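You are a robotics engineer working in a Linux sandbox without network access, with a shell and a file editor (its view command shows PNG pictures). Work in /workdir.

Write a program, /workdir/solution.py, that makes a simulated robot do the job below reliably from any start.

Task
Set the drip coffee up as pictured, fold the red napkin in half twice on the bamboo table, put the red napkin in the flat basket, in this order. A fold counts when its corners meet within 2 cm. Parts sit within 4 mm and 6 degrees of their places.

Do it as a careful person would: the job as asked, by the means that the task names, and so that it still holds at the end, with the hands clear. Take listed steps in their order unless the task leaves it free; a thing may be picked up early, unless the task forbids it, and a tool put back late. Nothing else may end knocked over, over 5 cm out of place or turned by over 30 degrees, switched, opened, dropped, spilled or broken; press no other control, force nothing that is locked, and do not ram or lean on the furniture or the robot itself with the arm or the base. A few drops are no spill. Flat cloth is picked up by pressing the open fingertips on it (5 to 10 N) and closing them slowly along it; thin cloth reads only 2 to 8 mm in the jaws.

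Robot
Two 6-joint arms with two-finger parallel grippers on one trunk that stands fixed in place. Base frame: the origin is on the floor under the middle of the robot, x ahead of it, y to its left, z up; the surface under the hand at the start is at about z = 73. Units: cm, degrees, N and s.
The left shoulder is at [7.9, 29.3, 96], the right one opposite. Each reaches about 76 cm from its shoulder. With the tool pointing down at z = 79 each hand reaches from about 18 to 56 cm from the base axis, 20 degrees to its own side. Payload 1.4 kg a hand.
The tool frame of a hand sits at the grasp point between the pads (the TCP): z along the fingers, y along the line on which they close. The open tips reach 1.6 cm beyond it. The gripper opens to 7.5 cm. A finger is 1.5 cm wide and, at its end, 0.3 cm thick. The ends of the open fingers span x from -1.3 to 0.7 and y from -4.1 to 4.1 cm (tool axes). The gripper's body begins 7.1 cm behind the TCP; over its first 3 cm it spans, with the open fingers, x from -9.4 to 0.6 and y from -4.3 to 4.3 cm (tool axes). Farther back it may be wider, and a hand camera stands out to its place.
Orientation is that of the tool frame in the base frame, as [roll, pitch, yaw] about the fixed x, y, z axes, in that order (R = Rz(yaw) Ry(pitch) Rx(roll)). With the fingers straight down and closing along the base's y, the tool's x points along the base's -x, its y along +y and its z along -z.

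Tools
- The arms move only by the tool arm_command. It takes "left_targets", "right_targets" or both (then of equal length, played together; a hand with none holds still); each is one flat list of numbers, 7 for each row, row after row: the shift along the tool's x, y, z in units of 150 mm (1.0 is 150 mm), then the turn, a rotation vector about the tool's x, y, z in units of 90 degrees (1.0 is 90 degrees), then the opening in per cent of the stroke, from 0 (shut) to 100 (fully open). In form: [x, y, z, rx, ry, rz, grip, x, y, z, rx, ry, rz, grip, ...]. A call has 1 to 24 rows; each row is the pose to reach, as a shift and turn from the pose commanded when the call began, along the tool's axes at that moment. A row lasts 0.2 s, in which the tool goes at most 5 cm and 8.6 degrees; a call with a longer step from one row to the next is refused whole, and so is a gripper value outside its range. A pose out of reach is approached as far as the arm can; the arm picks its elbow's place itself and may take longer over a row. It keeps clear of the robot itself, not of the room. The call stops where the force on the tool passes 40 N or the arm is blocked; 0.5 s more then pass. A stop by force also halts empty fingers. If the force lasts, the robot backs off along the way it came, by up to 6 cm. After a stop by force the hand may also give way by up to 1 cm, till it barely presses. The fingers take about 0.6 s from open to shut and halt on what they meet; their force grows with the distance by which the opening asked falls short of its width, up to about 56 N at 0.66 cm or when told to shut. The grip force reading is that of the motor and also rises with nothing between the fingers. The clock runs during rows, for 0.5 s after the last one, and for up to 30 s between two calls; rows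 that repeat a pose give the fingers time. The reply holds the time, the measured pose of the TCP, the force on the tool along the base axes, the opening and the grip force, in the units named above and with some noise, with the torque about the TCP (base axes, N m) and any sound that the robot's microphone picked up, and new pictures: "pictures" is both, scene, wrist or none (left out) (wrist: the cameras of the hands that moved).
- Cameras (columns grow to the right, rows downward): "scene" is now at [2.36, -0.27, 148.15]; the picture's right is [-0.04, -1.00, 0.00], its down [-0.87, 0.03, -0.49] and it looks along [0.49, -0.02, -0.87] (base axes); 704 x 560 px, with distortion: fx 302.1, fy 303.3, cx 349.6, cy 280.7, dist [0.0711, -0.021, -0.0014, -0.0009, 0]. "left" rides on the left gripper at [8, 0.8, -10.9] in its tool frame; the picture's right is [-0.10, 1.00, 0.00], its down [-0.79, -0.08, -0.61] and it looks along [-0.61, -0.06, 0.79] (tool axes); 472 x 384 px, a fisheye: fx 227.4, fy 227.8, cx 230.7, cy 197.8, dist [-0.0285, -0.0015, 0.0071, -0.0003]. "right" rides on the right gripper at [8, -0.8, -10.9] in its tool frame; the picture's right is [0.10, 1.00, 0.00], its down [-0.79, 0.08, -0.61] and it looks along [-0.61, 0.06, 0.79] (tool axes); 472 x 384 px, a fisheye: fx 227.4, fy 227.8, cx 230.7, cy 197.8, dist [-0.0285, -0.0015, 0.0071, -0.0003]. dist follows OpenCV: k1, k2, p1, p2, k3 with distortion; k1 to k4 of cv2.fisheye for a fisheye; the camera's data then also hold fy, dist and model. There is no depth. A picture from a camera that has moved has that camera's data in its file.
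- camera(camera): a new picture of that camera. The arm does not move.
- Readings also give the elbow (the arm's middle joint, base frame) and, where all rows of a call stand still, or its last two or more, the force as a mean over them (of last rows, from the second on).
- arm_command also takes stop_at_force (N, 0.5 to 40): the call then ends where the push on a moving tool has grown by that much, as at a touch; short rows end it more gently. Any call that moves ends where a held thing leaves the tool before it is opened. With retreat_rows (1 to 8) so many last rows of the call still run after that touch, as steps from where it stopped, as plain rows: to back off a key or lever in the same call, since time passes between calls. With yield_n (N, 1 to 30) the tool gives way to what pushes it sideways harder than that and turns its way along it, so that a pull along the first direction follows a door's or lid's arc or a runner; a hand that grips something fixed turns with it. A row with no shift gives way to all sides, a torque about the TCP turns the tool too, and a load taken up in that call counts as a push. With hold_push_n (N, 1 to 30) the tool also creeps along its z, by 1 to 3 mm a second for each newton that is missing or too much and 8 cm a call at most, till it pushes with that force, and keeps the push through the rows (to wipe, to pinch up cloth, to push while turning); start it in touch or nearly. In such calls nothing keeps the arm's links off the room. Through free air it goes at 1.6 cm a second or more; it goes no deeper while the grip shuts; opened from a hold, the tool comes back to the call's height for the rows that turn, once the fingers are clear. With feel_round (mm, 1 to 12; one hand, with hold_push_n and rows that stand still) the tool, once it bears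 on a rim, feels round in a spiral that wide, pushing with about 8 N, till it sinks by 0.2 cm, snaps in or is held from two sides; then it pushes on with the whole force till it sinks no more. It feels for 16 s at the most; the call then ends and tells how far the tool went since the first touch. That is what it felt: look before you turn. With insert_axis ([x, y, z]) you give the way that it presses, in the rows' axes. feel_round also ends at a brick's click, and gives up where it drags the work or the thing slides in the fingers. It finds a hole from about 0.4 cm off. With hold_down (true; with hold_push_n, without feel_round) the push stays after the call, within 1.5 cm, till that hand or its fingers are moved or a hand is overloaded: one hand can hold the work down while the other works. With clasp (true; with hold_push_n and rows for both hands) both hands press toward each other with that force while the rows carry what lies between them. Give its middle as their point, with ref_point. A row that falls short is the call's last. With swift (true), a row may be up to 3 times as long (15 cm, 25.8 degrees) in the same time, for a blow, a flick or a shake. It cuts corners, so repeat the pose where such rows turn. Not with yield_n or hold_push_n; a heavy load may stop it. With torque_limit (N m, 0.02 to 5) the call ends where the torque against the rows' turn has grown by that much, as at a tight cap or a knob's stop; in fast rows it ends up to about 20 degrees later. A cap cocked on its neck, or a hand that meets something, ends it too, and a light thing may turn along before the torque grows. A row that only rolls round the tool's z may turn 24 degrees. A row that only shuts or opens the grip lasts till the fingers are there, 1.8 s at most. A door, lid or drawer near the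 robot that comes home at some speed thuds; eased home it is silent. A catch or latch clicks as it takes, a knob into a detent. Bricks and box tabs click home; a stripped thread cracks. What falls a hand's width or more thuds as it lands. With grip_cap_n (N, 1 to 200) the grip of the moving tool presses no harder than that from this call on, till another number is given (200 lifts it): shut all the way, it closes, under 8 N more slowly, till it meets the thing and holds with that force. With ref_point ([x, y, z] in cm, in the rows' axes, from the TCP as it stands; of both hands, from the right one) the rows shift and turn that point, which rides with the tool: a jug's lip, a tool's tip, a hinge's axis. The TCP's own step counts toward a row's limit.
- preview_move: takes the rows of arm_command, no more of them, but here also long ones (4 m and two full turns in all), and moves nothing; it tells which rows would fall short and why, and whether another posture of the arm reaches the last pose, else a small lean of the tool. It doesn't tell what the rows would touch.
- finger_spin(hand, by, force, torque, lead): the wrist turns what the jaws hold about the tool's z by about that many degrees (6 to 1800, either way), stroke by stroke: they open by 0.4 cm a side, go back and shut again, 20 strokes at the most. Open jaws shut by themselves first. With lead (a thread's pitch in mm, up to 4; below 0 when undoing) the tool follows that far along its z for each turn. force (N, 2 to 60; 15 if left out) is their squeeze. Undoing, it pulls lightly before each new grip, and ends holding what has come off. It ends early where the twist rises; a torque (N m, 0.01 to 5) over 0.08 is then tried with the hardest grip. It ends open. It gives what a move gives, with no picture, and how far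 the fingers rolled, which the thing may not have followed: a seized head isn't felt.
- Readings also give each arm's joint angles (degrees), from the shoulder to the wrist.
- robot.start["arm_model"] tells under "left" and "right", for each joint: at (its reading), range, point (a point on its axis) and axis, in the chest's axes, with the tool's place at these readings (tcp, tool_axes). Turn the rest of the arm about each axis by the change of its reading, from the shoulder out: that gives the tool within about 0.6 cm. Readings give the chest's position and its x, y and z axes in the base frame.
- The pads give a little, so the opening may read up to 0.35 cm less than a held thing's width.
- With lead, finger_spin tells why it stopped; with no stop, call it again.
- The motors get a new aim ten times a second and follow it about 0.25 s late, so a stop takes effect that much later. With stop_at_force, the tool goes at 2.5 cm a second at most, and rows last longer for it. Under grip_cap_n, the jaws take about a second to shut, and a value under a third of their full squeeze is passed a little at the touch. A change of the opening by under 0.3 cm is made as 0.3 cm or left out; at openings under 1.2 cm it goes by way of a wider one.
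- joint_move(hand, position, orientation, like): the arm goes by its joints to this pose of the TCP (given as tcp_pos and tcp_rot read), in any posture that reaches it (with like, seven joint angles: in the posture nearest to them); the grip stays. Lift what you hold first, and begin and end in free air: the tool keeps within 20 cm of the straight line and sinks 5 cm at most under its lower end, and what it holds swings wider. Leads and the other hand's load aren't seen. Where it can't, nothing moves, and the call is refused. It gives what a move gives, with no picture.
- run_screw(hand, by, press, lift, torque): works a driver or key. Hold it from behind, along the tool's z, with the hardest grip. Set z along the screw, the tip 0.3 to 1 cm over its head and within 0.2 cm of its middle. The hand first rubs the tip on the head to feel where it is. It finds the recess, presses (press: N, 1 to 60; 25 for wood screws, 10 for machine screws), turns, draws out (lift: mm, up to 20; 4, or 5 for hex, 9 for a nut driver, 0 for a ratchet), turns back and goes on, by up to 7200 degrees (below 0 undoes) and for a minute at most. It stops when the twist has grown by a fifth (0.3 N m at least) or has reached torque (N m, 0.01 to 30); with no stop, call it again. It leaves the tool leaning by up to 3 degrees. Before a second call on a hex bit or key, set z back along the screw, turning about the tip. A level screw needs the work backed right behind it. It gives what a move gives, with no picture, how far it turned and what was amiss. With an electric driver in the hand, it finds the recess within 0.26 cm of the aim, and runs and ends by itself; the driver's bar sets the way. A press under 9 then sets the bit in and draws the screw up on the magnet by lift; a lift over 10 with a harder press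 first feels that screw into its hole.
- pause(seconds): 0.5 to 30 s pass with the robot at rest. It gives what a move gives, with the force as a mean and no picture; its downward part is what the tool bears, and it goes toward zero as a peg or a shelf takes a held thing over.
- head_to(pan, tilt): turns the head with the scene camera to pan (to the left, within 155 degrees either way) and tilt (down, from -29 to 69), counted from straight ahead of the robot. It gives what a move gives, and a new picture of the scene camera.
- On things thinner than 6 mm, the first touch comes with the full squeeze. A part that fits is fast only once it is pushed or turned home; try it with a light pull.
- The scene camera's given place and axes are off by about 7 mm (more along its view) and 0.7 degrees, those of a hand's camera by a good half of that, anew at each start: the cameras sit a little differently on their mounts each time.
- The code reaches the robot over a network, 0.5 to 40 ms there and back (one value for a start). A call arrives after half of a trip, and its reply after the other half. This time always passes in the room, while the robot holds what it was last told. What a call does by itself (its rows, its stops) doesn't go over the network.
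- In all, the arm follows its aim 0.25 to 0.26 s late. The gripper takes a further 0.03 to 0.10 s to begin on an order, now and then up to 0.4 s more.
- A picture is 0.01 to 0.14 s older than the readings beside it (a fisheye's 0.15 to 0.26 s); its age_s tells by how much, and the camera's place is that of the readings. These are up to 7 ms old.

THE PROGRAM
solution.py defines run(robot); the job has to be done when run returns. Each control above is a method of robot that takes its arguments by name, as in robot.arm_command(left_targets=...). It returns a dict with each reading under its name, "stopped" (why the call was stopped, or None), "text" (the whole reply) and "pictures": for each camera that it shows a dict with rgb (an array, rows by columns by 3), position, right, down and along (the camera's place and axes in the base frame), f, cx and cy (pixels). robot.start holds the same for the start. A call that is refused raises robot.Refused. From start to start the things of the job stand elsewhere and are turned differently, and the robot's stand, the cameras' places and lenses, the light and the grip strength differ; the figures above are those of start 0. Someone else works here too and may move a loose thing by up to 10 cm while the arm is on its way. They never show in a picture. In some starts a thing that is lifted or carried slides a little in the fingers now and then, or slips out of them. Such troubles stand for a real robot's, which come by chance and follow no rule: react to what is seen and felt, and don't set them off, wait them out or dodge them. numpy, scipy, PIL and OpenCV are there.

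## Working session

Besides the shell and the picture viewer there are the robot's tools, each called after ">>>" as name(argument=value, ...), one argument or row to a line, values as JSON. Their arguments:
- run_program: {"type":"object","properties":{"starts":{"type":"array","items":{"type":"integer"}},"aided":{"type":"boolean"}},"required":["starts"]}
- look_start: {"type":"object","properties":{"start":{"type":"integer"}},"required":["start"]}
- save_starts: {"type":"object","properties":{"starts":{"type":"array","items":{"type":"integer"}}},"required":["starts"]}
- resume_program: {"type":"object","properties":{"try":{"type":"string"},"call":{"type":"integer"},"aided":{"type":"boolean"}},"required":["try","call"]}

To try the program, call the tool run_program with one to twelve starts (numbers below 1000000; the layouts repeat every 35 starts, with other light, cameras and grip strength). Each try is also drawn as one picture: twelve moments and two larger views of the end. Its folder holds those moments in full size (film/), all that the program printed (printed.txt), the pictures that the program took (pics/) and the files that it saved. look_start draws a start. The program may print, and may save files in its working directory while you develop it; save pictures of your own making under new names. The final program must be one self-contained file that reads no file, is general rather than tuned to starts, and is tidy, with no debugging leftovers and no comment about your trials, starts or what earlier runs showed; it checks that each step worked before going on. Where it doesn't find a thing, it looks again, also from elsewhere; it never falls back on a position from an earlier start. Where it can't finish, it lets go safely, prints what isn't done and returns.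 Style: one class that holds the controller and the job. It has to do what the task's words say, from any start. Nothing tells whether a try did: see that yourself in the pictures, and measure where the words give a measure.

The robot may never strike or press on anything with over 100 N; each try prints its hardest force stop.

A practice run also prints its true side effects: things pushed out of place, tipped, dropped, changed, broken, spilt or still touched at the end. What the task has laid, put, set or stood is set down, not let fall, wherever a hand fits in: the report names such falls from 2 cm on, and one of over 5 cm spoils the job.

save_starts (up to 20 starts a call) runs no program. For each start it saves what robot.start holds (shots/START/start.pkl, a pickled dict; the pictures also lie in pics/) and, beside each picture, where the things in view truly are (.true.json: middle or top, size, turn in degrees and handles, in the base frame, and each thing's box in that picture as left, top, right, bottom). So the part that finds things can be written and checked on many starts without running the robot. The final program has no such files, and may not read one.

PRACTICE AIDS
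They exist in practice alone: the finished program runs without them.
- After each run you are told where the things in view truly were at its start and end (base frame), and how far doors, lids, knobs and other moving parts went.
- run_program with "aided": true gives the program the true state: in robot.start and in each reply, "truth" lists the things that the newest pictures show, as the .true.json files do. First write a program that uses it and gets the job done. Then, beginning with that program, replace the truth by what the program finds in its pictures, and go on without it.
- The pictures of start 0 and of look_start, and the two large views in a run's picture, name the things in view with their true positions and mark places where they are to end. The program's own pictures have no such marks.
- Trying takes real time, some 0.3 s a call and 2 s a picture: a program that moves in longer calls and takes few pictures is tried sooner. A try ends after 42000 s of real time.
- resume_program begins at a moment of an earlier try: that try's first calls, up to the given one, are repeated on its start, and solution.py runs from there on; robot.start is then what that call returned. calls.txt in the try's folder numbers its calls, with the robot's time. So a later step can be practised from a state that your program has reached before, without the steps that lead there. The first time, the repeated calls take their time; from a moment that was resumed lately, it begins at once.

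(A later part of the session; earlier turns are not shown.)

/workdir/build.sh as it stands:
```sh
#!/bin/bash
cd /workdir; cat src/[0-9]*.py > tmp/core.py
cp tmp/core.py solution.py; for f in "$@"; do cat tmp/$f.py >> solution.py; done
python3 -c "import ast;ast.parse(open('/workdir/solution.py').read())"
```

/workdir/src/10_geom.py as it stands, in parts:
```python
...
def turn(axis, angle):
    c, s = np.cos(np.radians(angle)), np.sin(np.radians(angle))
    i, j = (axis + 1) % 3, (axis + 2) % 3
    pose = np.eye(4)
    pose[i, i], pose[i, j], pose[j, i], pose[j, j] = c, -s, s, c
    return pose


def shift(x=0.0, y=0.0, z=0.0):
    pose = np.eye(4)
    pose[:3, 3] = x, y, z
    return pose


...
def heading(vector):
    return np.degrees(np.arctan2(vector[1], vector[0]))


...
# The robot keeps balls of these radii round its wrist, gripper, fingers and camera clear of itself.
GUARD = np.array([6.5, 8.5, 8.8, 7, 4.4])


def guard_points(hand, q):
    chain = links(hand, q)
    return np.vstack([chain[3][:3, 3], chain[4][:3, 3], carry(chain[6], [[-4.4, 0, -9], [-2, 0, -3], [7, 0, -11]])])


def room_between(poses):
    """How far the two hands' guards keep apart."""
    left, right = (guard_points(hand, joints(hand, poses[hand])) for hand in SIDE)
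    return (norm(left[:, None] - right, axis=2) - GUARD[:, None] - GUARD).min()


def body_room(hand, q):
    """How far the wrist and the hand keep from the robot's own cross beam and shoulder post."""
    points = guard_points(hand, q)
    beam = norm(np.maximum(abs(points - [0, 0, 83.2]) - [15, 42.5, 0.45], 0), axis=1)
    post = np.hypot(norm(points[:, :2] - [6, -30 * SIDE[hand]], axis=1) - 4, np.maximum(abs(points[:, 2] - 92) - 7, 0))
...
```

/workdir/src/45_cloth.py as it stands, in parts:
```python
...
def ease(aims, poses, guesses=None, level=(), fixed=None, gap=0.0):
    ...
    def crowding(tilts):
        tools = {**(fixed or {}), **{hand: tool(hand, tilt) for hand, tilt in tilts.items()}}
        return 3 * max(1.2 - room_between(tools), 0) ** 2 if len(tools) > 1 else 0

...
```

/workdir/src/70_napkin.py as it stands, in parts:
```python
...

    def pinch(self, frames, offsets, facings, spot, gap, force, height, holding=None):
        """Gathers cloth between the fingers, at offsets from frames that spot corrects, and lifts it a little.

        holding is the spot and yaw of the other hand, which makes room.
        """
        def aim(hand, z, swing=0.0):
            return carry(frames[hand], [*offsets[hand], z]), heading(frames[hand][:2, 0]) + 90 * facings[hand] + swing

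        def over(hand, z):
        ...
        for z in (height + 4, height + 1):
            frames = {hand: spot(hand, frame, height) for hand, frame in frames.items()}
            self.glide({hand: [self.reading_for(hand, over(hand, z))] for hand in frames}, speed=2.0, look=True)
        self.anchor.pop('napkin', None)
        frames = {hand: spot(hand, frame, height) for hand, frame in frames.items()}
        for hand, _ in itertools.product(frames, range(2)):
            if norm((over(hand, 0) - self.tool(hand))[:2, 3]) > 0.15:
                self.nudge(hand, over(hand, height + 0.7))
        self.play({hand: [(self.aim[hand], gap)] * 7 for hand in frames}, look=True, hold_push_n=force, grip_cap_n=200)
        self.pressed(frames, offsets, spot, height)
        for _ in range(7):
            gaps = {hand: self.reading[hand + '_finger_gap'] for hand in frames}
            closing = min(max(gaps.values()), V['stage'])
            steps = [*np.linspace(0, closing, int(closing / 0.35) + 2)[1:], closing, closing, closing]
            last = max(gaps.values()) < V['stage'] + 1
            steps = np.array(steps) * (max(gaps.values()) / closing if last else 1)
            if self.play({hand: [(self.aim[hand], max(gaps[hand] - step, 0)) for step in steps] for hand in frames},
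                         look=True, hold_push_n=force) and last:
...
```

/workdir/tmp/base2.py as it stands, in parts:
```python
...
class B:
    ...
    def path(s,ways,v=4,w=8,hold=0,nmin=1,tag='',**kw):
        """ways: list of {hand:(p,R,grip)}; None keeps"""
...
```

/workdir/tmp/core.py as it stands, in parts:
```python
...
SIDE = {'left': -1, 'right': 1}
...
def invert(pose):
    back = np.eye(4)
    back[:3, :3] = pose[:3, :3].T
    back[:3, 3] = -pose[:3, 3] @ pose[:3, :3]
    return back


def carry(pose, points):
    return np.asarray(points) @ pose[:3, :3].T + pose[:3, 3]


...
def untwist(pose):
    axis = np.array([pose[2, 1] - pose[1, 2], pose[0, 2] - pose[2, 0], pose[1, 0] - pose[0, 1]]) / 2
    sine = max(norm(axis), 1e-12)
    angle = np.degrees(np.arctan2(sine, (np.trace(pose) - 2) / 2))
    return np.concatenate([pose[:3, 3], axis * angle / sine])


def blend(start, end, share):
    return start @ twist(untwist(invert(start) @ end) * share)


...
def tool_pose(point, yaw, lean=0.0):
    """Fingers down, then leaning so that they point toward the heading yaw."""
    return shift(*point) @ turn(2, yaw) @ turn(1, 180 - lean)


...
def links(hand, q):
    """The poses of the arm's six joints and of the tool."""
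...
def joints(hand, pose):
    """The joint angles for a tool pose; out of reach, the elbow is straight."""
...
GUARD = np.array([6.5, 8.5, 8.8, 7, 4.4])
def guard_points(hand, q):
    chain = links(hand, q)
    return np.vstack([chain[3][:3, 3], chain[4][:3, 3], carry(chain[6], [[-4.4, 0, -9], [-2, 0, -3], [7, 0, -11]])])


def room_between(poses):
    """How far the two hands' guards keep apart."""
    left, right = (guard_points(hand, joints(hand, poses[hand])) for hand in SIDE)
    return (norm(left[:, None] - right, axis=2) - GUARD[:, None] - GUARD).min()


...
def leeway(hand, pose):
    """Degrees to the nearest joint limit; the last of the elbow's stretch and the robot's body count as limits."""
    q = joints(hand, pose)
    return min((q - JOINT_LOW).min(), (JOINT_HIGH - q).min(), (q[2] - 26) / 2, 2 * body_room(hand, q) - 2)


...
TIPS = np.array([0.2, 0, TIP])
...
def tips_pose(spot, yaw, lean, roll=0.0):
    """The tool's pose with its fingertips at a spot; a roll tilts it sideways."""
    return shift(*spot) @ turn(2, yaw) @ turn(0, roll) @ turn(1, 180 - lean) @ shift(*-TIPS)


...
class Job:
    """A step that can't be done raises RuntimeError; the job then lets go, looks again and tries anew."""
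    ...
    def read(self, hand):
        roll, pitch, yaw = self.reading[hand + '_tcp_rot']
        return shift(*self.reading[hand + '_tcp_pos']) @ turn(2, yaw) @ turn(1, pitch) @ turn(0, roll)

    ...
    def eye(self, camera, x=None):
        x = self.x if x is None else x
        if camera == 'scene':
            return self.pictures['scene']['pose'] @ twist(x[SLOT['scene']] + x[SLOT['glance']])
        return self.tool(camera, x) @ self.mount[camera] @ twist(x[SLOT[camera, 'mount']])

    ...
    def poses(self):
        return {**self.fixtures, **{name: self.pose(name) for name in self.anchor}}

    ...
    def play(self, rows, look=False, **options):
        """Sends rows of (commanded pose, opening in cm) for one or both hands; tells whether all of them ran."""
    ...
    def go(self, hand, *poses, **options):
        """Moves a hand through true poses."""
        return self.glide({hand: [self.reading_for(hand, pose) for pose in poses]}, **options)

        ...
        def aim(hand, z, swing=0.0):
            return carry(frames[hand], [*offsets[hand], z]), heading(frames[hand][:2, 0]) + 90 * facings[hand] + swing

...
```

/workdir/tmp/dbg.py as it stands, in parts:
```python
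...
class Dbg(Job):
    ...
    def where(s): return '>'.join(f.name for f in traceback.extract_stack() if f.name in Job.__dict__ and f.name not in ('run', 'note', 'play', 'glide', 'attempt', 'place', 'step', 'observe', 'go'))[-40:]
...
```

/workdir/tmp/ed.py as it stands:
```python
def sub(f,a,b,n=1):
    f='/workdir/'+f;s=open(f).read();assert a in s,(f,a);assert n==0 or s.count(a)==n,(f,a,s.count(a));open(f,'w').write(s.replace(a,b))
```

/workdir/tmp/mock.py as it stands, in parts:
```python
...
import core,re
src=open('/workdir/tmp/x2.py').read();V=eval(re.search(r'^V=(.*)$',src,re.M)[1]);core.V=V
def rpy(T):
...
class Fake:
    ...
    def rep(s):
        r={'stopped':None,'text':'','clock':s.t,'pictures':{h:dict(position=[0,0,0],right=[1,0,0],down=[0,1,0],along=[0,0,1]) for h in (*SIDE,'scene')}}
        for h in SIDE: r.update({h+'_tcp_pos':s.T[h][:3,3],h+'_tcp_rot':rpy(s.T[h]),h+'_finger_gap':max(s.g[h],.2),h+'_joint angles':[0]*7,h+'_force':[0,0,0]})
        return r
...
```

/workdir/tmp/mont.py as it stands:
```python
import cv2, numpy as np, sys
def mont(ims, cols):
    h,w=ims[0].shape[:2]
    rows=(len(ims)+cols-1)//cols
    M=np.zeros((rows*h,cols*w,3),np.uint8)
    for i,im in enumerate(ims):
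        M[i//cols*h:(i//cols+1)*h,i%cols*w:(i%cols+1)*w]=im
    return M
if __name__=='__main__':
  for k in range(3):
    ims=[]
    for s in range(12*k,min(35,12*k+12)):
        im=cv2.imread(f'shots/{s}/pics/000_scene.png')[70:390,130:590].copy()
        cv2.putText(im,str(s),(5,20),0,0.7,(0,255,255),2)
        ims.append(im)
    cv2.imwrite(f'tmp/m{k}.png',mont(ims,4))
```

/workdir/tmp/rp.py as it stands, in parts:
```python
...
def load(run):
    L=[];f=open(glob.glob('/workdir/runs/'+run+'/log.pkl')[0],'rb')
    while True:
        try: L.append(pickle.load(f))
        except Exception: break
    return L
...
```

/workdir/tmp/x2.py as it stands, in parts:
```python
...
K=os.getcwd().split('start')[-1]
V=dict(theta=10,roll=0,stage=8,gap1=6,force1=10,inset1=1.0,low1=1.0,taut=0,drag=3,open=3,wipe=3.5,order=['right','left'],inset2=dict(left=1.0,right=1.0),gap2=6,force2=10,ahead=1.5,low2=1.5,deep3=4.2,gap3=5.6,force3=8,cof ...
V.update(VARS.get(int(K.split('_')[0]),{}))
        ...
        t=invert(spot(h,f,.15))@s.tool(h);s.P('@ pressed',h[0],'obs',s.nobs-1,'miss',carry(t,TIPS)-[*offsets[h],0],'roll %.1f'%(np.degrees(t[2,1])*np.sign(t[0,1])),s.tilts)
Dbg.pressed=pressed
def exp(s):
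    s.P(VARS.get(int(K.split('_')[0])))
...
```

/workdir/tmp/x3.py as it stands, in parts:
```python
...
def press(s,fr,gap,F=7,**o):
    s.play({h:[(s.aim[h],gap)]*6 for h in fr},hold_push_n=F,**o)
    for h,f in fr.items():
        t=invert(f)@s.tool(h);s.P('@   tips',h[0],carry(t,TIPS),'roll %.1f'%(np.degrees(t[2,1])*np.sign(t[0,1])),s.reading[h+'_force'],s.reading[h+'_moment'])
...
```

>>> run_program(
  starts=[14],
  aided=true,
)

```text
start 14: the program ran to its end; ended at 10 s after 902 calls; force stops 0; side effects: none; picture: runs/024_start14/film.png
truly, at the start (base frame, cm): coffee server middle [59.5, -14.0, 73.9], turned -90.0 degrees; small tumbler middle [47.9, -6.4, 76.9], turned 82.0 degrees; phin cup middle [37.0, -13.8, 76.0], turned -106.0 degrees; phin press middle [39.7, -3.8, 75.0], turned -106.0 degrees; phin lid middle [47.8, -14.0, 74.5], turned -90.0 degrees; milk pot middle [32.9, -24.3, 75.3], turned 123.0 degrees; small tea cup middle [48.2, -22.9, 75.1], turned -89.0 degrees; red napkin middle [51.4, 17.6, 73.0], its own corners [[36.3, 33.9, 73.1], [35.2, 3.6, 73.1], [65.6, 2.0, 73.1], [66.6, 32.2, 73.1]], 100% lying open; bamboo table top [65.0, 31.5, 73.0], turned -90.0 degrees; guest basket top [51.1, -37.7, 73.4], turned -93.0 degrees; flat basket middle [51.1, -37.7, 74.2], turned -93.0 degrees
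truly, at the end (base frame, cm): coffee server middle [59.5, -14.0, 73.9], turned -90.0 degrees; small tumbler middle [47.9, -6.4, 76.9], turned 82.0 degrees; phin cup middle [37.0, -13.8, 76.0], turned -106.0 degrees; phin press middle [39.7, -3.8, 75.0], turned -106.0 degrees; phin lid middle [47.8, -14.0, 74.5], turned -90.0 degrees; milk pot middle [32.9, -24.3, 75.3], turned 123.0 degrees; small tea cup middle [48.2, -22.9, 75.1], turned -89.0 degrees; red napkin middle [51.4, 17.6, 73.0], its own corners [[36.3, 33.9, 73.1], [35.2, 3.6, 73.1], [65.6, 2.0, 73.1], [66.6, 32.2, 73.1]], 100% lying open; bamboo table top [65.0, 31.5, 73.0], turned -90.0 degrees; guest basket top [51.1, -37.7, 73.4], turned -93.0 degrees; flat basket middle [51.1, -37.7, 74.2], turned -93.0 degrees; teal t-shirt middle [56.6, 60.5, 73.2], its own corners (two of the hem, then the upper outer ends) [[34.7, 42.3, 73.2], [32.3, 75.5, 73.2], [66.3, 86.5, 73.3], [69.8, 36.2, 73.3]], the middle of its top edge [76.8, 62.0, 73.2], 100% lying open; coffee leaflet middle [78.0, -21.7, 86.3], turned -88.0 degrees
```

```bash
cd /workdir/tmp && cat > pv2.py <<'E'
from rp import *
from scipy.optimize import differential_evolution as de
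import collections,re
D=pickle.load(open('/workdir/runs/024_start14/pv.pkl','rb'))
print(collections.Counter(re.sub(r'[-\d.]+','#',t)[:150] for a,p,t in D).most_common(6))
bad=np.array(['other arm' in t for a,p,t in D]);keep=np.array(['other arm' in t or 'short' not in t for a,p,t in D])
def pts(h,T):
    k=links(h,joints(h,T));return np.vstack([k[1][:3,3],k[2][:3,3],guard_points(h,joints(h,T))])
W={h:np.array([[pts(h,blend(a[h],p[h],s)) for s in (.6,.8,1)] for a,p,t in D])[keep] for h in SIDE};bad=bad[keep]
pickle.dump((W,bad),open('pv2.pkl','wb'))
r=np.array([room_between(p) for a,p,t in D])[keep]
print(len(bad),bad.sum(),'old model: bad with room>0',(bad&(r>0)).sum(),'good with room<0',(~bad&(r<0)).sum())
def seg(P,a,b):
    t=np.clip(((P-a)*(b-a)).sum(-1)/((b-a)**2).sum(-1),0,1);return norm(P-a-t[...,None]*(b-a),axis=-1)
L,R=W['left'],W['right']
BB=norm(L[:,:,2:,None]-R[:,:,None,2:],axis=-1)
FL=seg(R[:,:,2:],L[:,:,1:2],L[:,:,2:3]);UL=seg(R[:,:,2:],L[:,:,0:1],L[:,:,1:2]);FR=seg(L[:,:,2:],R[:,:,1:2],R[:,:,2:3])
def d(v): 
    g=v[:5];return np.minimum.reduce([(BB-g-g[:,None]).min((1,2,3)),(FL-g-v[5]).min((1,2)),(FR-g-v[5]).min((1,2)),(UL-g-v[6]).min((1,2))])
def cost(v): return np.logaddexp(0,np.where(bad,1,-1)*d(v)*2).sum()
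res=de(cost,[(2,11)]*7,seed=1,maxiter=120,popsize=10,tol=1e-3);v=res.x
print(v,res.fun);e=d(v);print(np.sort(e[bad])[-14:],np.sort(e[~bad])[:14])
res=de(lambda u:cost(np.r_[GUARD,u]),[(2,11)]*2,seed=1);v=np.r_[GUARD,res.x];print(v,res.fun);e=d(v);print(np.sort(e[bad])[-14:],np.sort(e[~bad])[:14])
E
python3 pv2.py
```

```text
[('every row is in reach', 874), ('left hand would fall short: row # (row #: the arm would meet the other arm; short by # cm and # degrees; another posture of the arm reaches the last p', 20), ('right hand would fall short: row # (row #: the arm would meet the other arm; short by # cm and # degrees; another posture of the arm reaches the last ', 6)]
900 26 old model: bad with room>0 16 good with room<0 124
[3.25 7.37 2.   2.   4.52 4.92 5.76] 24.542048360891336
[-0.65 -0.59 -0.59 -0.56 -0.49 -0.41 -0.32 -0.17  0.59  0.71  0.89  0.94  1.01  1.17] [-0.94  0.1   0.19  0.21  0.22  0.31  0.32  0.33  0.34  0.36  0.37  0.47  0.63  0.66]
[6.5 8.5 8.8 7.  4.4 2.  4.5] 289.22321637911847
[-1.49 -1.44 -1.4  -1.35 -1.33 -1.23 -0.73 -0.72 -0.52 -0.43 -0.04  0.2   1.13  1.3 ] [-2.   -2.   -1.99 -1.97 -1.93 -1.92 -1.9  -1.87 -1.8  -1.79 -1.77 -1.76 -1.74 -1.72]
```

```bash
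cd /workdir && cat > tmp/probe.py <<'E'
import pickle
def run(robot):
    j=Job(robot);out=[]
    def rows(h,poses): return [float(v) for p in poses for v in (*untwist(invert(j.aim[h])@p)/np.repeat([15,90],3),100)]
    j.go('right',tool_pose([30,-14,90],60,10))
    g=np.random.default_rng(0)
    for L in (tips_pose([62,22,88],10,25),tips_pose([55,26,88],0,13),tips_pose([58,14,78],10,20),tips_pose([54,8,84],-10,13),tips_pose([48,24,80],60,13),tips_pose([44,20,86],-80,35)):
      j.go('left',L);n=len(out)
      while len(out)<n+250:
        p=tips_pose([g.uniform(24,46),g.uniform(4,32),g.uniform(76,92)],g.uniform(-10,110),g.uniform(-15,45),g.uniform(-25,25))
        if leeway('right',p)<1 or room_between(dict(left=j.read('left'),right=p))<-3: continue
        out.append((dict(j.aim),dict(left=j.aim['left'],right=p),robot.preview_move(right_targets=rows('right',[p]))['text']))
    pickle.dump(out,open('pv.pkl','wb'))
E
./build.sh probe
```

```text
(no output)
```

>>> run_program(
  starts=[14],
  aided=true,
)

```text
start 14: the program ran to its end; ended at 23 s after 1507 calls; force stops 0; side effects: none; picture: runs/025_start14/film.png
truly, at the start (base frame, cm): coffee server middle [59.5, -14.0, 73.9], turned -90.0 degrees; small tumbler middle [47.9, -6.4, 76.9], turned 82.0 degrees; phin cup middle [37.0, -13.8, 76.0], turned -106.0 degrees; phin press middle [39.7, -3.8, 75.0], turned -106.0 degrees; phin lid middle [47.8, -14.0, 74.5], turned -90.0 degrees; milk pot middle [32.9, -24.3, 75.3], turned 123.0 degrees; small tea cup middle [48.2, -22.9, 75.1], turned -89.0 degrees; red napkin middle [51.4, 17.6, 73.0], its own corners [[36.3, 33.9, 73.1], [35.2, 3.6, 73.1], [65.6, 2.0, 73.1], [66.6, 32.2, 73.1]], 100% lying open; bamboo table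 top [65.0, 31.5, 73.0], turned -90.0 degrees; guest basket top [51.1, -37.7, 73.4], turned -93.0 degrees; flat basket middle [51.1, -37.7, 74.2], turned -93.0 degrees
truly, at the end (base frame, cm): coffee server middle [59.5, -14.0, 73.9], turned -90.0 degrees; small tumbler middle [47.9, -6.4, 76.9], turned 82.0 degrees; phin cup middle [37.0, -13.8, 76.0], turned -106.0 degrees; phin press middle [39.7, -3.8, 75.0], turned -106.0 degrees; phin lid middle [47.8, -14.0, 74.5], turned -90.0 degrees; milk pot middle [32.9, -24.3, 75.3], turned 123.0 degrees; small tea cup middle [48.2, -22.9, 75.1], turned -89.0 degrees; red napkin middle [51.4, 17.6, 73.0], its own corners [[36.3, 33.9, 73.1], [35.2, 3.6, 73.1], [65.6, 2.0, 73.1], [66.6, 32.2, 73.1]], 100% lying open; bamboo table top [65.0, 31.5, 73.0], turned -90.0 degrees; guest basket top [51.1, -37.7, 73.4], turned -93.0 degrees; flat basket middle [51.1, -37.7, 74.2], turned -93.0 degrees; teal t-shirt middle [56.6, 60.5, 73.2], its own corners (two of the hem, then the upper outer ends) [[34.7, 42.3, 73.2], [32.3, 75.5, 73.2], [66.3, 86.5, 73.3], [69.8, 36.2, 73.3]], the middle of its top edge [76.8, 62.0, 73.2], 100% lying open
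```

```bash
cd /workdir/tmp && sed -i 's/024_start14/025_start14/' pv2.py && python3 pv2.py
```

```text
[('every row is in reach', 1075), ('right hand would fall short: row # (row #: the arm would meet the other arm; short by # cm and # degrees; no clear posture reaches the last pose from ', 424), ('right hand would fall short: row # (row #: the arm would meet the other arm; short by # cm and # degrees; another posture of the arm reaches the last ', 1)]
1500 425 old model: bad with room>0 345 good with room<0 224
[2.73 7.56 7.08 5.33 2.   4.12 6.77] 199.8220894199472
[1.22 1.35 1.44 1.53 1.54 1.63 1.65 1.9  2.05 2.2  2.69 2.93 3.19 3.54] [-2.88 -2.51 -2.34 -1.93 -1.64 -1.4  -1.28 -1.27 -1.04 -0.98 -0.97 -0.92 -0.82 -0.74]
[6.5  8.5  8.8  7.   4.4  2.42 5.48] 889.9465983164391
[0.78 0.81 0.93 0.98 1.08 1.18 1.48 1.52 1.79 1.98 2.26 2.55 2.76 3.28] [-3.03 -3.02 -2.94 -2.93 -2.92 -2.91 -2.89 -2.88 -2.84 -2.82 -2.8  -2.79 -2.77 -2.77]
```

```bash
cd /workdir && cat > tmp/probe.py <<'E'
import pickle
def run(robot):
    j=Job(robot);out=[]
    def rows(h,poses): return [float(v) for p in poses for v in (*untwist(invert(j.aim[h])@p)/np.repeat([15,90],3),100)]
    j.go('right',tool_pose([34,-22,90],40,10))
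    g=np.random.default_rng(0)
    for L in (tips_pose([44,16,82],-80,35),tips_pose([44,16,84],-80,10),tips_pose([44,16,80],-30,15),tips_pose([44,16,84],10,15),tips_pose([50,12,84],0,25,15),tips_pose([44,16,80],50,10),tips_pose([44,16,84],80,0),tips_pose([44,14,84],80,-20),tips_pose([56,10,82],0,20)):
      j.go('left',L);n=len(out)
      while len(out)<n+300:
        a=g.uniform(-190,-30);r=g.uniform(5,24)
        p=tips_pose(carry(L,TIPS)+[r*np.cos(np.radians(a)),r*np.sin(np.radians(a)),g.choice([0,g.uniform(-6,10)])],g.uniform(-90,130),g.uniform(-25,45),g.choice([0,g.uniform(-25,25)]))
        if leeway('right',p)<1 or not -9<room_between(dict(left=j.read('left'),right=p))<1: continue
        out.append((dict(j.aim),dict(left=j.aim['left'],right=p),robot.preview_move(right_targets=rows('right',[p]))['text'],j.read('left')))
    pickle.dump(out,open('pv.pkl','wb'))
E
./build.sh probe
```

```text
(no output)
```

>>> run_program(
  starts=[14],
  aided=true,
)

```text
start 14: the program ran to its end; ended at 29 s after 2710 calls; force stops 0; side effects: none; picture: runs/026_start14/film.png
truly, at the start (base frame, cm): coffee server middle [59.5, -14.0, 73.9], turned -90.0 degrees; small tumbler middle [47.9, -6.4, 76.9], turned 82.0 degrees; phin cup middle [37.0, -13.8, 76.0], turned -106.0 degrees; phin press middle [39.7, -3.8, 75.0], turned -106.0 degrees; phin lid middle [47.8, -14.0, 74.5], turned -90.0 degrees; milk pot middle [32.9, -24.3, 75.3], turned 123.0 degrees; small tea cup middle [48.2, -22.9, 75.1], turned -89.0 degrees; red napkin middle [51.4, 17.6, 73.0], its own corners [[36.3, 33.9, 73.1], [35.2, 3.6, 73.1], [65.6, 2.0, 73.1], [66.6, 32.2, 73.1]], 100% lying open; bamboo table top [65.0, 31.5, 73.0], turned -90.0 degrees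; guest basket top [51.1, -37.7, 73.4], turned -93.0 degrees; flat basket middle [51.1, -37.7, 74.2], turned -93.0 degrees
truly, at the end (base frame, cm): coffee server middle [59.5, -14.0, 73.9], turned -90.0 degrees; small tumbler middle [47.9, -6.4, 76.9], turned 82.0 degrees; phin cup middle [37.0, -13.8, 76.0], turned -106.0 degrees; phin press middle [39.7, -3.8, 75.0], turned -106.0 degrees; phin lid middle [47.8, -14.0, 74.5], turned -90.0 degrees; milk pot middle [32.9, -24.3, 75.3], turned 123.0 degrees; small tea cup middle [48.2, -22.9, 75.1], turned -89.0 degrees; red napkin middle [51.4, 17.6, 73.0], its own corners [[36.3, 33.9, 73.1], [35.2, 3.6, 73.1], [65.6, 2.0, 73.1], [66.6, 32.2, 73.1]], 100% lying open; bamboo table top [65.0, 31.5, 73.0], turned -90.0 degrees; guest basket top [51.1, -37.7, 73.4], turned -93.0 degrees; flat basket middle [51.1, -37.7, 74.2], turned -93.0 degrees; coffee leaflet middle [78.0, -21.7, 86.3], turned -88.0 degrees
```

```bash
cd /workdir/tmp && cat > pv3.py <<'E'
from rp import *
from scipy.optimize import minimize
import collections,re
D=[d[:3] for r in ('025','026') for d in pickle.load(open('/workdir/runs/%s_start14/pv.pkl'%r,'rb'))]
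print(collections.Counter(re.sub(r'[-\d.]+','#',t)[:100] for a,p,t in D).most_common(6))
D=[d for d in D if 'other arm' in d[2] or 'short' not in d[2]]
bad=np.array(['other arm' in t for a,p,t in D])
print([t[60:130] for a,p,t in D if 'other' in t][::150])
KL=np.array([links('left',joints('left',p['left'])) for a,p,t in D])
KR=np.array([[links('right',joints('right',blend(a['right'],p['right'],s))) for s in (.55,.7,.85,1)] for a,p,t in D])
pickle.dump((KL,KR,bad,D),open('pv3.pkl','wb'))
r=np.array([room_between(p) for a,p,t in D])
for lo in range(-9,2): m=(r>=lo)&(r<lo+1)&(np.arange(len(r))>=1500);print(lo,m.sum(),bad[m].mean().round(2))
E
python3 pv3.py
```

```text
[('every row is in reach', 3132), ('right hand would fall short: row # (row #: the arm would meet the other arm; short by # cm and # deg', 1068)]
['t the other arm; short by 6.3 cm and 9.0 degrees; no clear posture rea', 't the other arm; short by 14.3 cm and 16.0 degrees; no clear posture r', 't the other arm; short by 23.2 cm and 22.0 degrees; no clear posture r', 't the other arm; short by 2.9 cm and 5.0 degrees; no clear posture rea', 't the other arm; short by 1.1 cm and 2.0 degrees; no clear posture rea', 't the other arm; short by 5.1 cm and 4.0 degrees; no clear posture rea', 't the other arm; short by 8.7 cm and 22.0 degrees; another posture of ', 't the other arm; short by 2.1 cm and 3.0 degrees; no clear posture rea']
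-9 183 0.66
-8 233 0.56
-7 276 0.41
-6 246 0.36
-5 310 0.23
-4 290 0.16
-3 318 0.06
-2 296 0.08
-1 267 0.04
0 253 0.04
1 18 0.0
```

```bash
cd /workdir/tmp && cat > pv4.py <<'E'
from rp import *
from scipy.optimize import least_squares
import re
KL,KR,bad,D=pickle.load(open('pv3.pkl','rb'))
KB=[]
for i in np.flatnonzero(bad):
    a,p,t=D[i];cm,dg=map(float,re.search(r'short by ([\d.]+) cm and ([\d.]+)',t).groups())
    A,B=a['right'],p['right'];tot=norm((A-B)[:3,3]);s=1-cm/tot
    T=blend(A,B,s);KB.append(links('right',joints('right',T)))
KB=np.array(KB);ok=np.array([float(re.search(r'short by ([\d.]+)',D[i][2])[1])<12 for i in np.flatnonzero(bad)])
LB=KL[bad][ok];KB=KB[ok];LG=KL[~bad];KG=KR[~bad][:,-1]
def fit(B0,sym=True,prior=.05):
    lk=B0[:,0].astype(int);v0=B0[:,1:].ravel()
    def dist(v,L,R,jac=False):
        B=v.reshape(-1,4);P=np.column_stack([B[:,:3],np.ones(len(B))]);Pm=P*[1,-1,1,1]
        a=np.einsum('nkij,kj->nki',L[:,lk,:3],Pm);b=np.einsum('nkij,kj->nki',R[:,lk,:3],P)
        d=norm(a[:,:,None]-b[:,None],axis=-1)-B[:,3][:,None]-B[:,3];d=d.reshape(len(d),-1);k=d.argmin(1);n=np.arange(len(d));i,j=np.divmod(k,len(B))
        if not jac: return d[n,k],i,j
        u=a[n,i]-b[n,j];u/=norm(u,axis=1)[:,None];J=np.zeros((len(d),len(B),4))
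        J[n,i,:3]+=np.einsum('ni,nij->nj',u,L[n,lk[i],:3,:3])*[1,-1,1];J[n,j,:3]-=np.einsum('ni,nij->nj',u,R[n,lk[j],:3,:3]);J[n,i,3]-=1;J[n,j,3]-=1
        return J.reshape(len(d),-1)
    def f(v): return np.r_[dist(v,LB,KB)[0],np.minimum(dist(v,LG,KG)[0],0),prior*(v-v0)*10]
    def J(v): return np.vstack([dist(v,LB,KB,1),dist(v,LG,KG,1)*(dist(v,LG,KG)[0]<0)[:,None],prior*10*np.eye(len(v))])
    r=least_squares(f,v0,J,loss='soft_l1',f_scale=.5,max_nfev=60);B=r.x.reshape(-1,4)
    e,i,j=dist(r.x,LB,KB);g=dist(r.x,LG,KG)[0]
    print(np.column_stack([lk,B,np.bincount(i,minlength=len(B)),np.bincount(j,minlength=len(B))]).round(1))
    print('boundary q',np.quantile(e,[.01,.05,.25,.5,.75,.95,.99]),'good',np.quantile(g,[0,.002,.01,.03]))
    return np.column_stack([lk,B])
if __name__=='__main__':
  B=fit(np.array([[1,0,0,15,5],[2,0,0,0,5],[2,7,0,6,5],[2,13,0,6,5],[2,19,0,6,5],[3,0,0,0,4],[4,0,0,0,5],[6,-4.4,0,-16,5],[6,-4.4,3,-9,5],[6,-4.4,-3,-9,5],[6,-2,3,-3,3],[6,-2,-3,-3,3],[6,7,0,-11,3]],float))
  B=fit(np.array([[2,0,0,0,5],[2,8,0,6,5],[2,16,0,6,5],[3,0,0,0,4],[4,0,0,0,5],[6,-4.4,0,-9,6],[6,-2,0,-3,4],[6,7,0,-11,3]],float))
E
python3 pv4.py
```

```text
[[  1.   -0.3  -1.4  22.4   6.3  62.    0. ]
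 [  2.    2.5   2.6   4.5   5.8 243.    0. ]
 [  2.    6.9  -0.2   6.1   4.8   7.    0. ]
 [  2.   13.2  -1.3   7.    5.   19.    0. ]
 [  2.   20.5  -0.9   5.9   4.8  39.    0. ]
 [  3.    1.3   0.5   0.6   4.4 167.   45. ]
 [  4.   -0.4  -0.2   6.5   3.8  99.  836. ]
 [  6.   -4.5  -0.1 -16.3   3.6  77.   20. ]
 [  6.  -10.    4.3  -7.2   1.   68.   28. ]
 [  6.   -3.9  -2.8  -9.    0.5   0.    0. ]
 [  6.   -2.1   2.3  -2.3   2.    2.   12. ]
 [  6.   -2.2  -2.6  -2.8   0.4   0.    0. ]
 [  6.    9.2  -0.6 -12.6   1.2 160.    2. ]]
boundary q [-1.01 -0.7  -0.25  0.04  0.31  0.95  1.66] good [-1.37 -0.9  -0.44 -0.01]
[[  2.    0.8  -0.2   5.4   8.9 310.    0. ]
 [  2.    7.8  -0.3   6.2   4.6   4.    0. ]
 [  2.   16.5  -1.7   7.4   5.7  43.    0. ]
 [  3.    2.2  -1.2   0.9   5.9 241.   64. ]
 [  4.   -0.5  -0.5   6.1   4.2 115.  839. ]
 [  6.  -10.    4.1  -7.1   1.   66.   24. ]
 [  6.   -2.1   2.2  -2.1   2.    4.   14. ]
 [  6.    9.1  -0.6 -12.5   1.3 160.    2. ]]
boundary q [-1.3  -0.88 -0.3   0.05  0.44  1.36  2.7 ] good [-1.44 -1.07 -0.52 -0.15]
```

```bash
cd /workdir/tmp && cat > pv5.py <<'E'
from pv4 import *
B=fit(np.array([[1,0,0,22,6],[2,2,0,5,6.5],[2,10,0,6,5],[2,19,0,6,5],[3,1,0,0.5,4.8],[4,0,0,6,4.2],[4,0,0,0,3.5],[6,-4.4,0,-16,3.6],[6,-7,3.5,-8,2.5],[6,-7,-3.5,-8,2.5],[6,-2,0,-3,2],[6,9,0,-12.4,1.5]],float),prior=.3)
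def ev(B):
    lk=B[:,0].astype(int);P=np.column_stack([B[:,1:4],np.ones(len(B))])
    def d(L,R):
        a=np.einsum('nkij,kj->nki',L[:,lk,:3],P*[1,-1,1,1]);b=np.einsum('nkij,kj->nki',R[:,lk,:3],P)
        return (norm(a[:,:,None]-b[:,None],axis=-1)-B[:,4][:,None]-B[:,4]).min((1,2))
    print('boundary',np.quantile(d(LB,KB),[.01,.05,.25,.5,.75,.95,.99,1]),'good',np.quantile(d(LG,KG),[0,.002,.01,.03,.1]))
ev(np.array([[1,0,0,22,6.5],[2,2,0,5,7.5],[2,11,0,6,5.5],[2,19,0,6,5.3],[3,1,0,0.5,5.2],[4,0,0,6,4.3],[4,0,0,0,4],[6,-4.4,0,-15,4],[6,-6.5,3.5,-8,3.3],[6,-6.5,-3.5,-8,3.3],[6,-2,3.5,-7,3],[6,-2,-3.5,-7,3],[6,-2,0,-2,3],[6,9,0,-12.4,2.4],[6,4,0,-13,1.5]],float))
E
python3 pv5.py
```

```text
[[  1.   -0.1  -0.8  22.    5.7  57.    0. ]
 [  2.    2.2   1.8   4.9   6.7 248.    0. ]
 [  2.   10.   -0.9   6.    4.8  18.    0. ]
 [  2.   19.1  -0.7   6.3   4.7  43.    0. ]
 [  3.    1.3   0.1   0.5   4.8 174.   44. ]
 [  4.   -0.3  -0.2   6.4   3.8 103.  843. ]
 [  4.   -0.1  -0.    0.1   3.5  42.    1. ]
 [  6.   -4.4  -0.1 -16.    3.5  34.   17. ]
 [  6.   -9.6   4.4  -7.4   1.   61.   29. ]
 [  6.   -7.2  -4.3  -8.    0.7   3.    2. ]
 [  6.   -2.    0.   -2.9   1.5   0.    5. ]
 [  6.    9.2  -0.5 -12.5   1.2 160.    2. ]]
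boundary q [-1.01 -0.71 -0.28  0.03  0.35  0.94  1.85] good [-1.51 -1.   -0.47 -0.05]
boundary [-3.7  -2.55 -1.57 -0.82 -0.06  0.97  1.24  1.52] good [-5.33 -4.83 -4.02 -2.93 -1.78]
```

```bash
cd /workdir && cat tmp/ed.py && grep -n "room_between\|guard_points\|GUARD" src/*.py && python3 - <<'E'
import sys;sys.path.insert(0,'tmp')
from ed import sub
sub('src/10_geom.py','''def guard_points(hand, q):
    chain = links(hand, q)
    return np.vstack([chain[3][:3, 3], chain[4][:3, 3], carry(chain[6], [[-4.4, 0, -9], [-2, 0, -3], [7, 0, -11]])])


def room_between(poses):
    """How far the two hands' guards keep apart."""
    left, right = (guard_points(hand, joints(hand, poses[hand])) for hand in SIDE)
    return (norm(left[:, None] - right, axis=2) - GUARD[:, None] - GUARD).min()


def body_room(hand, q):
    """How far the wrist and the hand keep from the robot's own cross beam and shoulder post."""
    points = guard_points(hand, q)
''','''# An arm's shape as balls: the link that each rides on, its place there and its radius.
ARM_BALLS = np.array([[1, 0, 0, 22, 6.5], [2, 2, 0, 5, 7.5], [2, 11, 0, 6, 5.5], [2, 19, 0, 6, 5.3], [3, 1, 0, 0.5, 5.2],
                      [4, 0, 0, 6, 4.3], [4, 0, 0, 0, 4], [6, -4.4, 0, -15, 3.8], [6, -2, 0, -1.5, 2.2],
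                      *([6, x, y, -7.5, 2.8] for x in (-2, -7) for y in (-3.5, 0, 3.5)),
                      [6, 9, 0, -12.4, 2.4], [6, 4, 0, -13, 1.5]])


def room_between(poses):
    """How far the two arms keep apart."""
    on, places, radii = ARM_BALLS[:, 0].astype(int), ARM_BALLS[:, 1:4], ARM_BALLS[:, 4]
    chains = (np.array(links(hand, joints(hand, poses[hand])))[on, :3] for hand in SIDE)
    left, right = (np.einsum('nij,nj->ni', chain[..., :3], places) + chain[..., 3] for chain in chains)
    return (norm(left[:, None] - right, axis=2) - radii[:, None] - radii).min()


def body_room(hand, q):
    """How far the wrist and the hand keep from the robot's own cross beam and shoulder post."""
    chain = links(hand, q)
    points = np.vstack([chain[3][:3, 3], chain[4][:3, 3], carry(chain[6], [[-4.4, 0, -9], [-2, 0, -3], [7, 0, -11]])])
''')
sub('src/10_geom.py','''GUARD = np.array([6.5, 8.5, 8.8, 7, 4.4])


''','''GUARD = np.array([6.5, 8.5, 8.8, 7, 4.4])
''')
sub('src/45_cloth.py','max(1.2 - room_between(tools), 0)','max(1.8 - room_between(tools), 0)')
sub('src/70_napkin.py','''        self.play({hand: [(self.aim[hand], gap)] * 7 for hand in frames}, look=True, hold_push_n=force, grip_cap_n=200)
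        self.pressed''','''        self.press(frames, gap, force)
        self.pressed''')
sub('src/70_napkin.py','''    def pinch(self, frames''','''    def press(self, hands, gap, force):
        """Presses open fingers on the table, and rolls each hand until both of its fingers bear alike."""
        rolls = dict.fromkeys(hands, 0.0)
        for tries in range(V['levels']):
            rows = {}
            for hand, roll in rolls.items():
                tips = shift(*carry(self.aim[hand], TIPS)) @ turn(2, heading(self.aim[hand][:2, 1]))
                rows[hand] = [(tips @ turn(1, roll) @ invert(tips) @ self.aim[hand], gap)] * 7
            self.play(rows, hold_push_n=force, grip_cap_n=200)
            for hand in hands:
                tool, push = self.tool(hand), np.array(self.reading[hand + '_force'])
                moment = self.reading[hand + '_moment'] - np.cross(tool[:3, :3] @ TIPS / 100, push)
                rolls[hand] = np.clip(V['gain'] * moment @ np.cross([0, 0, 1], tool[:3, 1]), -2.5, 2.5)
            self.levelled(rolls)
            if tries and max(map(abs, rolls.values())) < 0.6:
                break
        self.play({hand: [(self.aim[hand], gap)] for hand in hands}, look=True, hold_push_n=force)

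    def levelled(self, rolls):
        pass

    def pinch(self, frames''')
sub('tmp/x2.py','Dbg.pressed=pressed','''Dbg.pressed=pressed
Dbg.levelled=lambda s,r:s.P('@ level',{h[0]:round(float(v),2) for h,v in r.items()},'F',[s.reading[h+'_force'][2] for h in r])''')
sub('tmp/x2.py','V=dict(theta=10,roll=0,','V=dict(levels=4,gain=8,theta=10,roll=1,')
sub('tmp/x2.py','inset1=1.0','inset1=1.4')
sub('tmp/mock.py',"h+'_force':[0,0,0]","h+'_force':[0,0,0],h+'_moment':[0,0,0]")
E
./build.sh dbg vars x2 && cd tmp && time python3 mock.py 6 9 12 16 17 23 33
```

```text
def sub(f,a,b,n=1):
    f='/workdir/'+f;s=open(f).read();assert a in s,(f,a);assert n==0 or s.count(a)==n,(f,a,s.count(a));open(f,'w').write(s.replace(a,b))
src/10_geom.py:105:GUARD = np.array([6.5, 8.5, 8.8, 7, 4.4])
src/10_geom.py:108:def guard_points(hand, q):
src/10_geom.py:113:def room_between(poses):
src/10_geom.py:115:    left, right = (guard_points(hand, joints(hand, poses[hand])) for hand in SIDE)
src/10_geom.py:116:    return (norm(left[:, None] - right, axis=2) - GUARD[:, None] - GUARD).min()
src/10_geom.py:121:    points = guard_points(hand, q)
src/10_geom.py:124:    return (np.minimum(beam, post) - GUARD).min()
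src/45_cloth.py:37:        return 3 * max(1.2 - room_between(tools), 0) ** 2 if len(tools) > 1 else 0
6 t151 n72  | fir  at [43. -3.] | sec  at [43.  3.] | sto  at [43.  3.]
9 t152 n70  | fir  at [53. -4.] | sec rlee 0.2 pinch at [53.  2.] | sto  at [53.  2.]
12 t151 n71  | fir  at [48.  1.] | sec  at [48.  7.] | sto  at [48.  7.]
16 t153 n71  | fir rlee 0.7 pinch at [53. -5.] | sec rlee 1.0 pinch at [53.  1.] | sto  at [53.  1.]
17 t150 n71  | fir rlee 1.5 pinch at [53. -3.] | sec rlee -2.2 pinch at [53.  3.] | sto rlee -6.1 pinch at [53.  3.]
23 t152 n70  | fir  at [48. -7.] | sec  at [48. -1.] | sto  at [48. -1.]
33 t149 n71  | fir rlee 1.0 pinch at [43. -3.] | sec  at [43.  3.] | sto  at [43.  3.]
real	0m18.052s
user	0m18.048s
sys	0m0.051s
```

```bash
cd /workdir
cat > tmp/vars.py <<'E'
VARS={286:{},289:dict(gap1=7.5,gap2=7.5),292:dict(order=['left','right']),296:dict(gap1=4.6,gap2=6,drag=5),303:dict(force1=7,force2=7,wipe=5,low1=.6),313:dict(gap1=4.6,gap2=7.5,order=['left','right'],taut=.4),321:dict(inset2=dict(left=1.6,right=1.6),force2=13,low1=1.5,low2=2.2)}
E
./build.sh dbg vars x2
```

```text
(no output)
```

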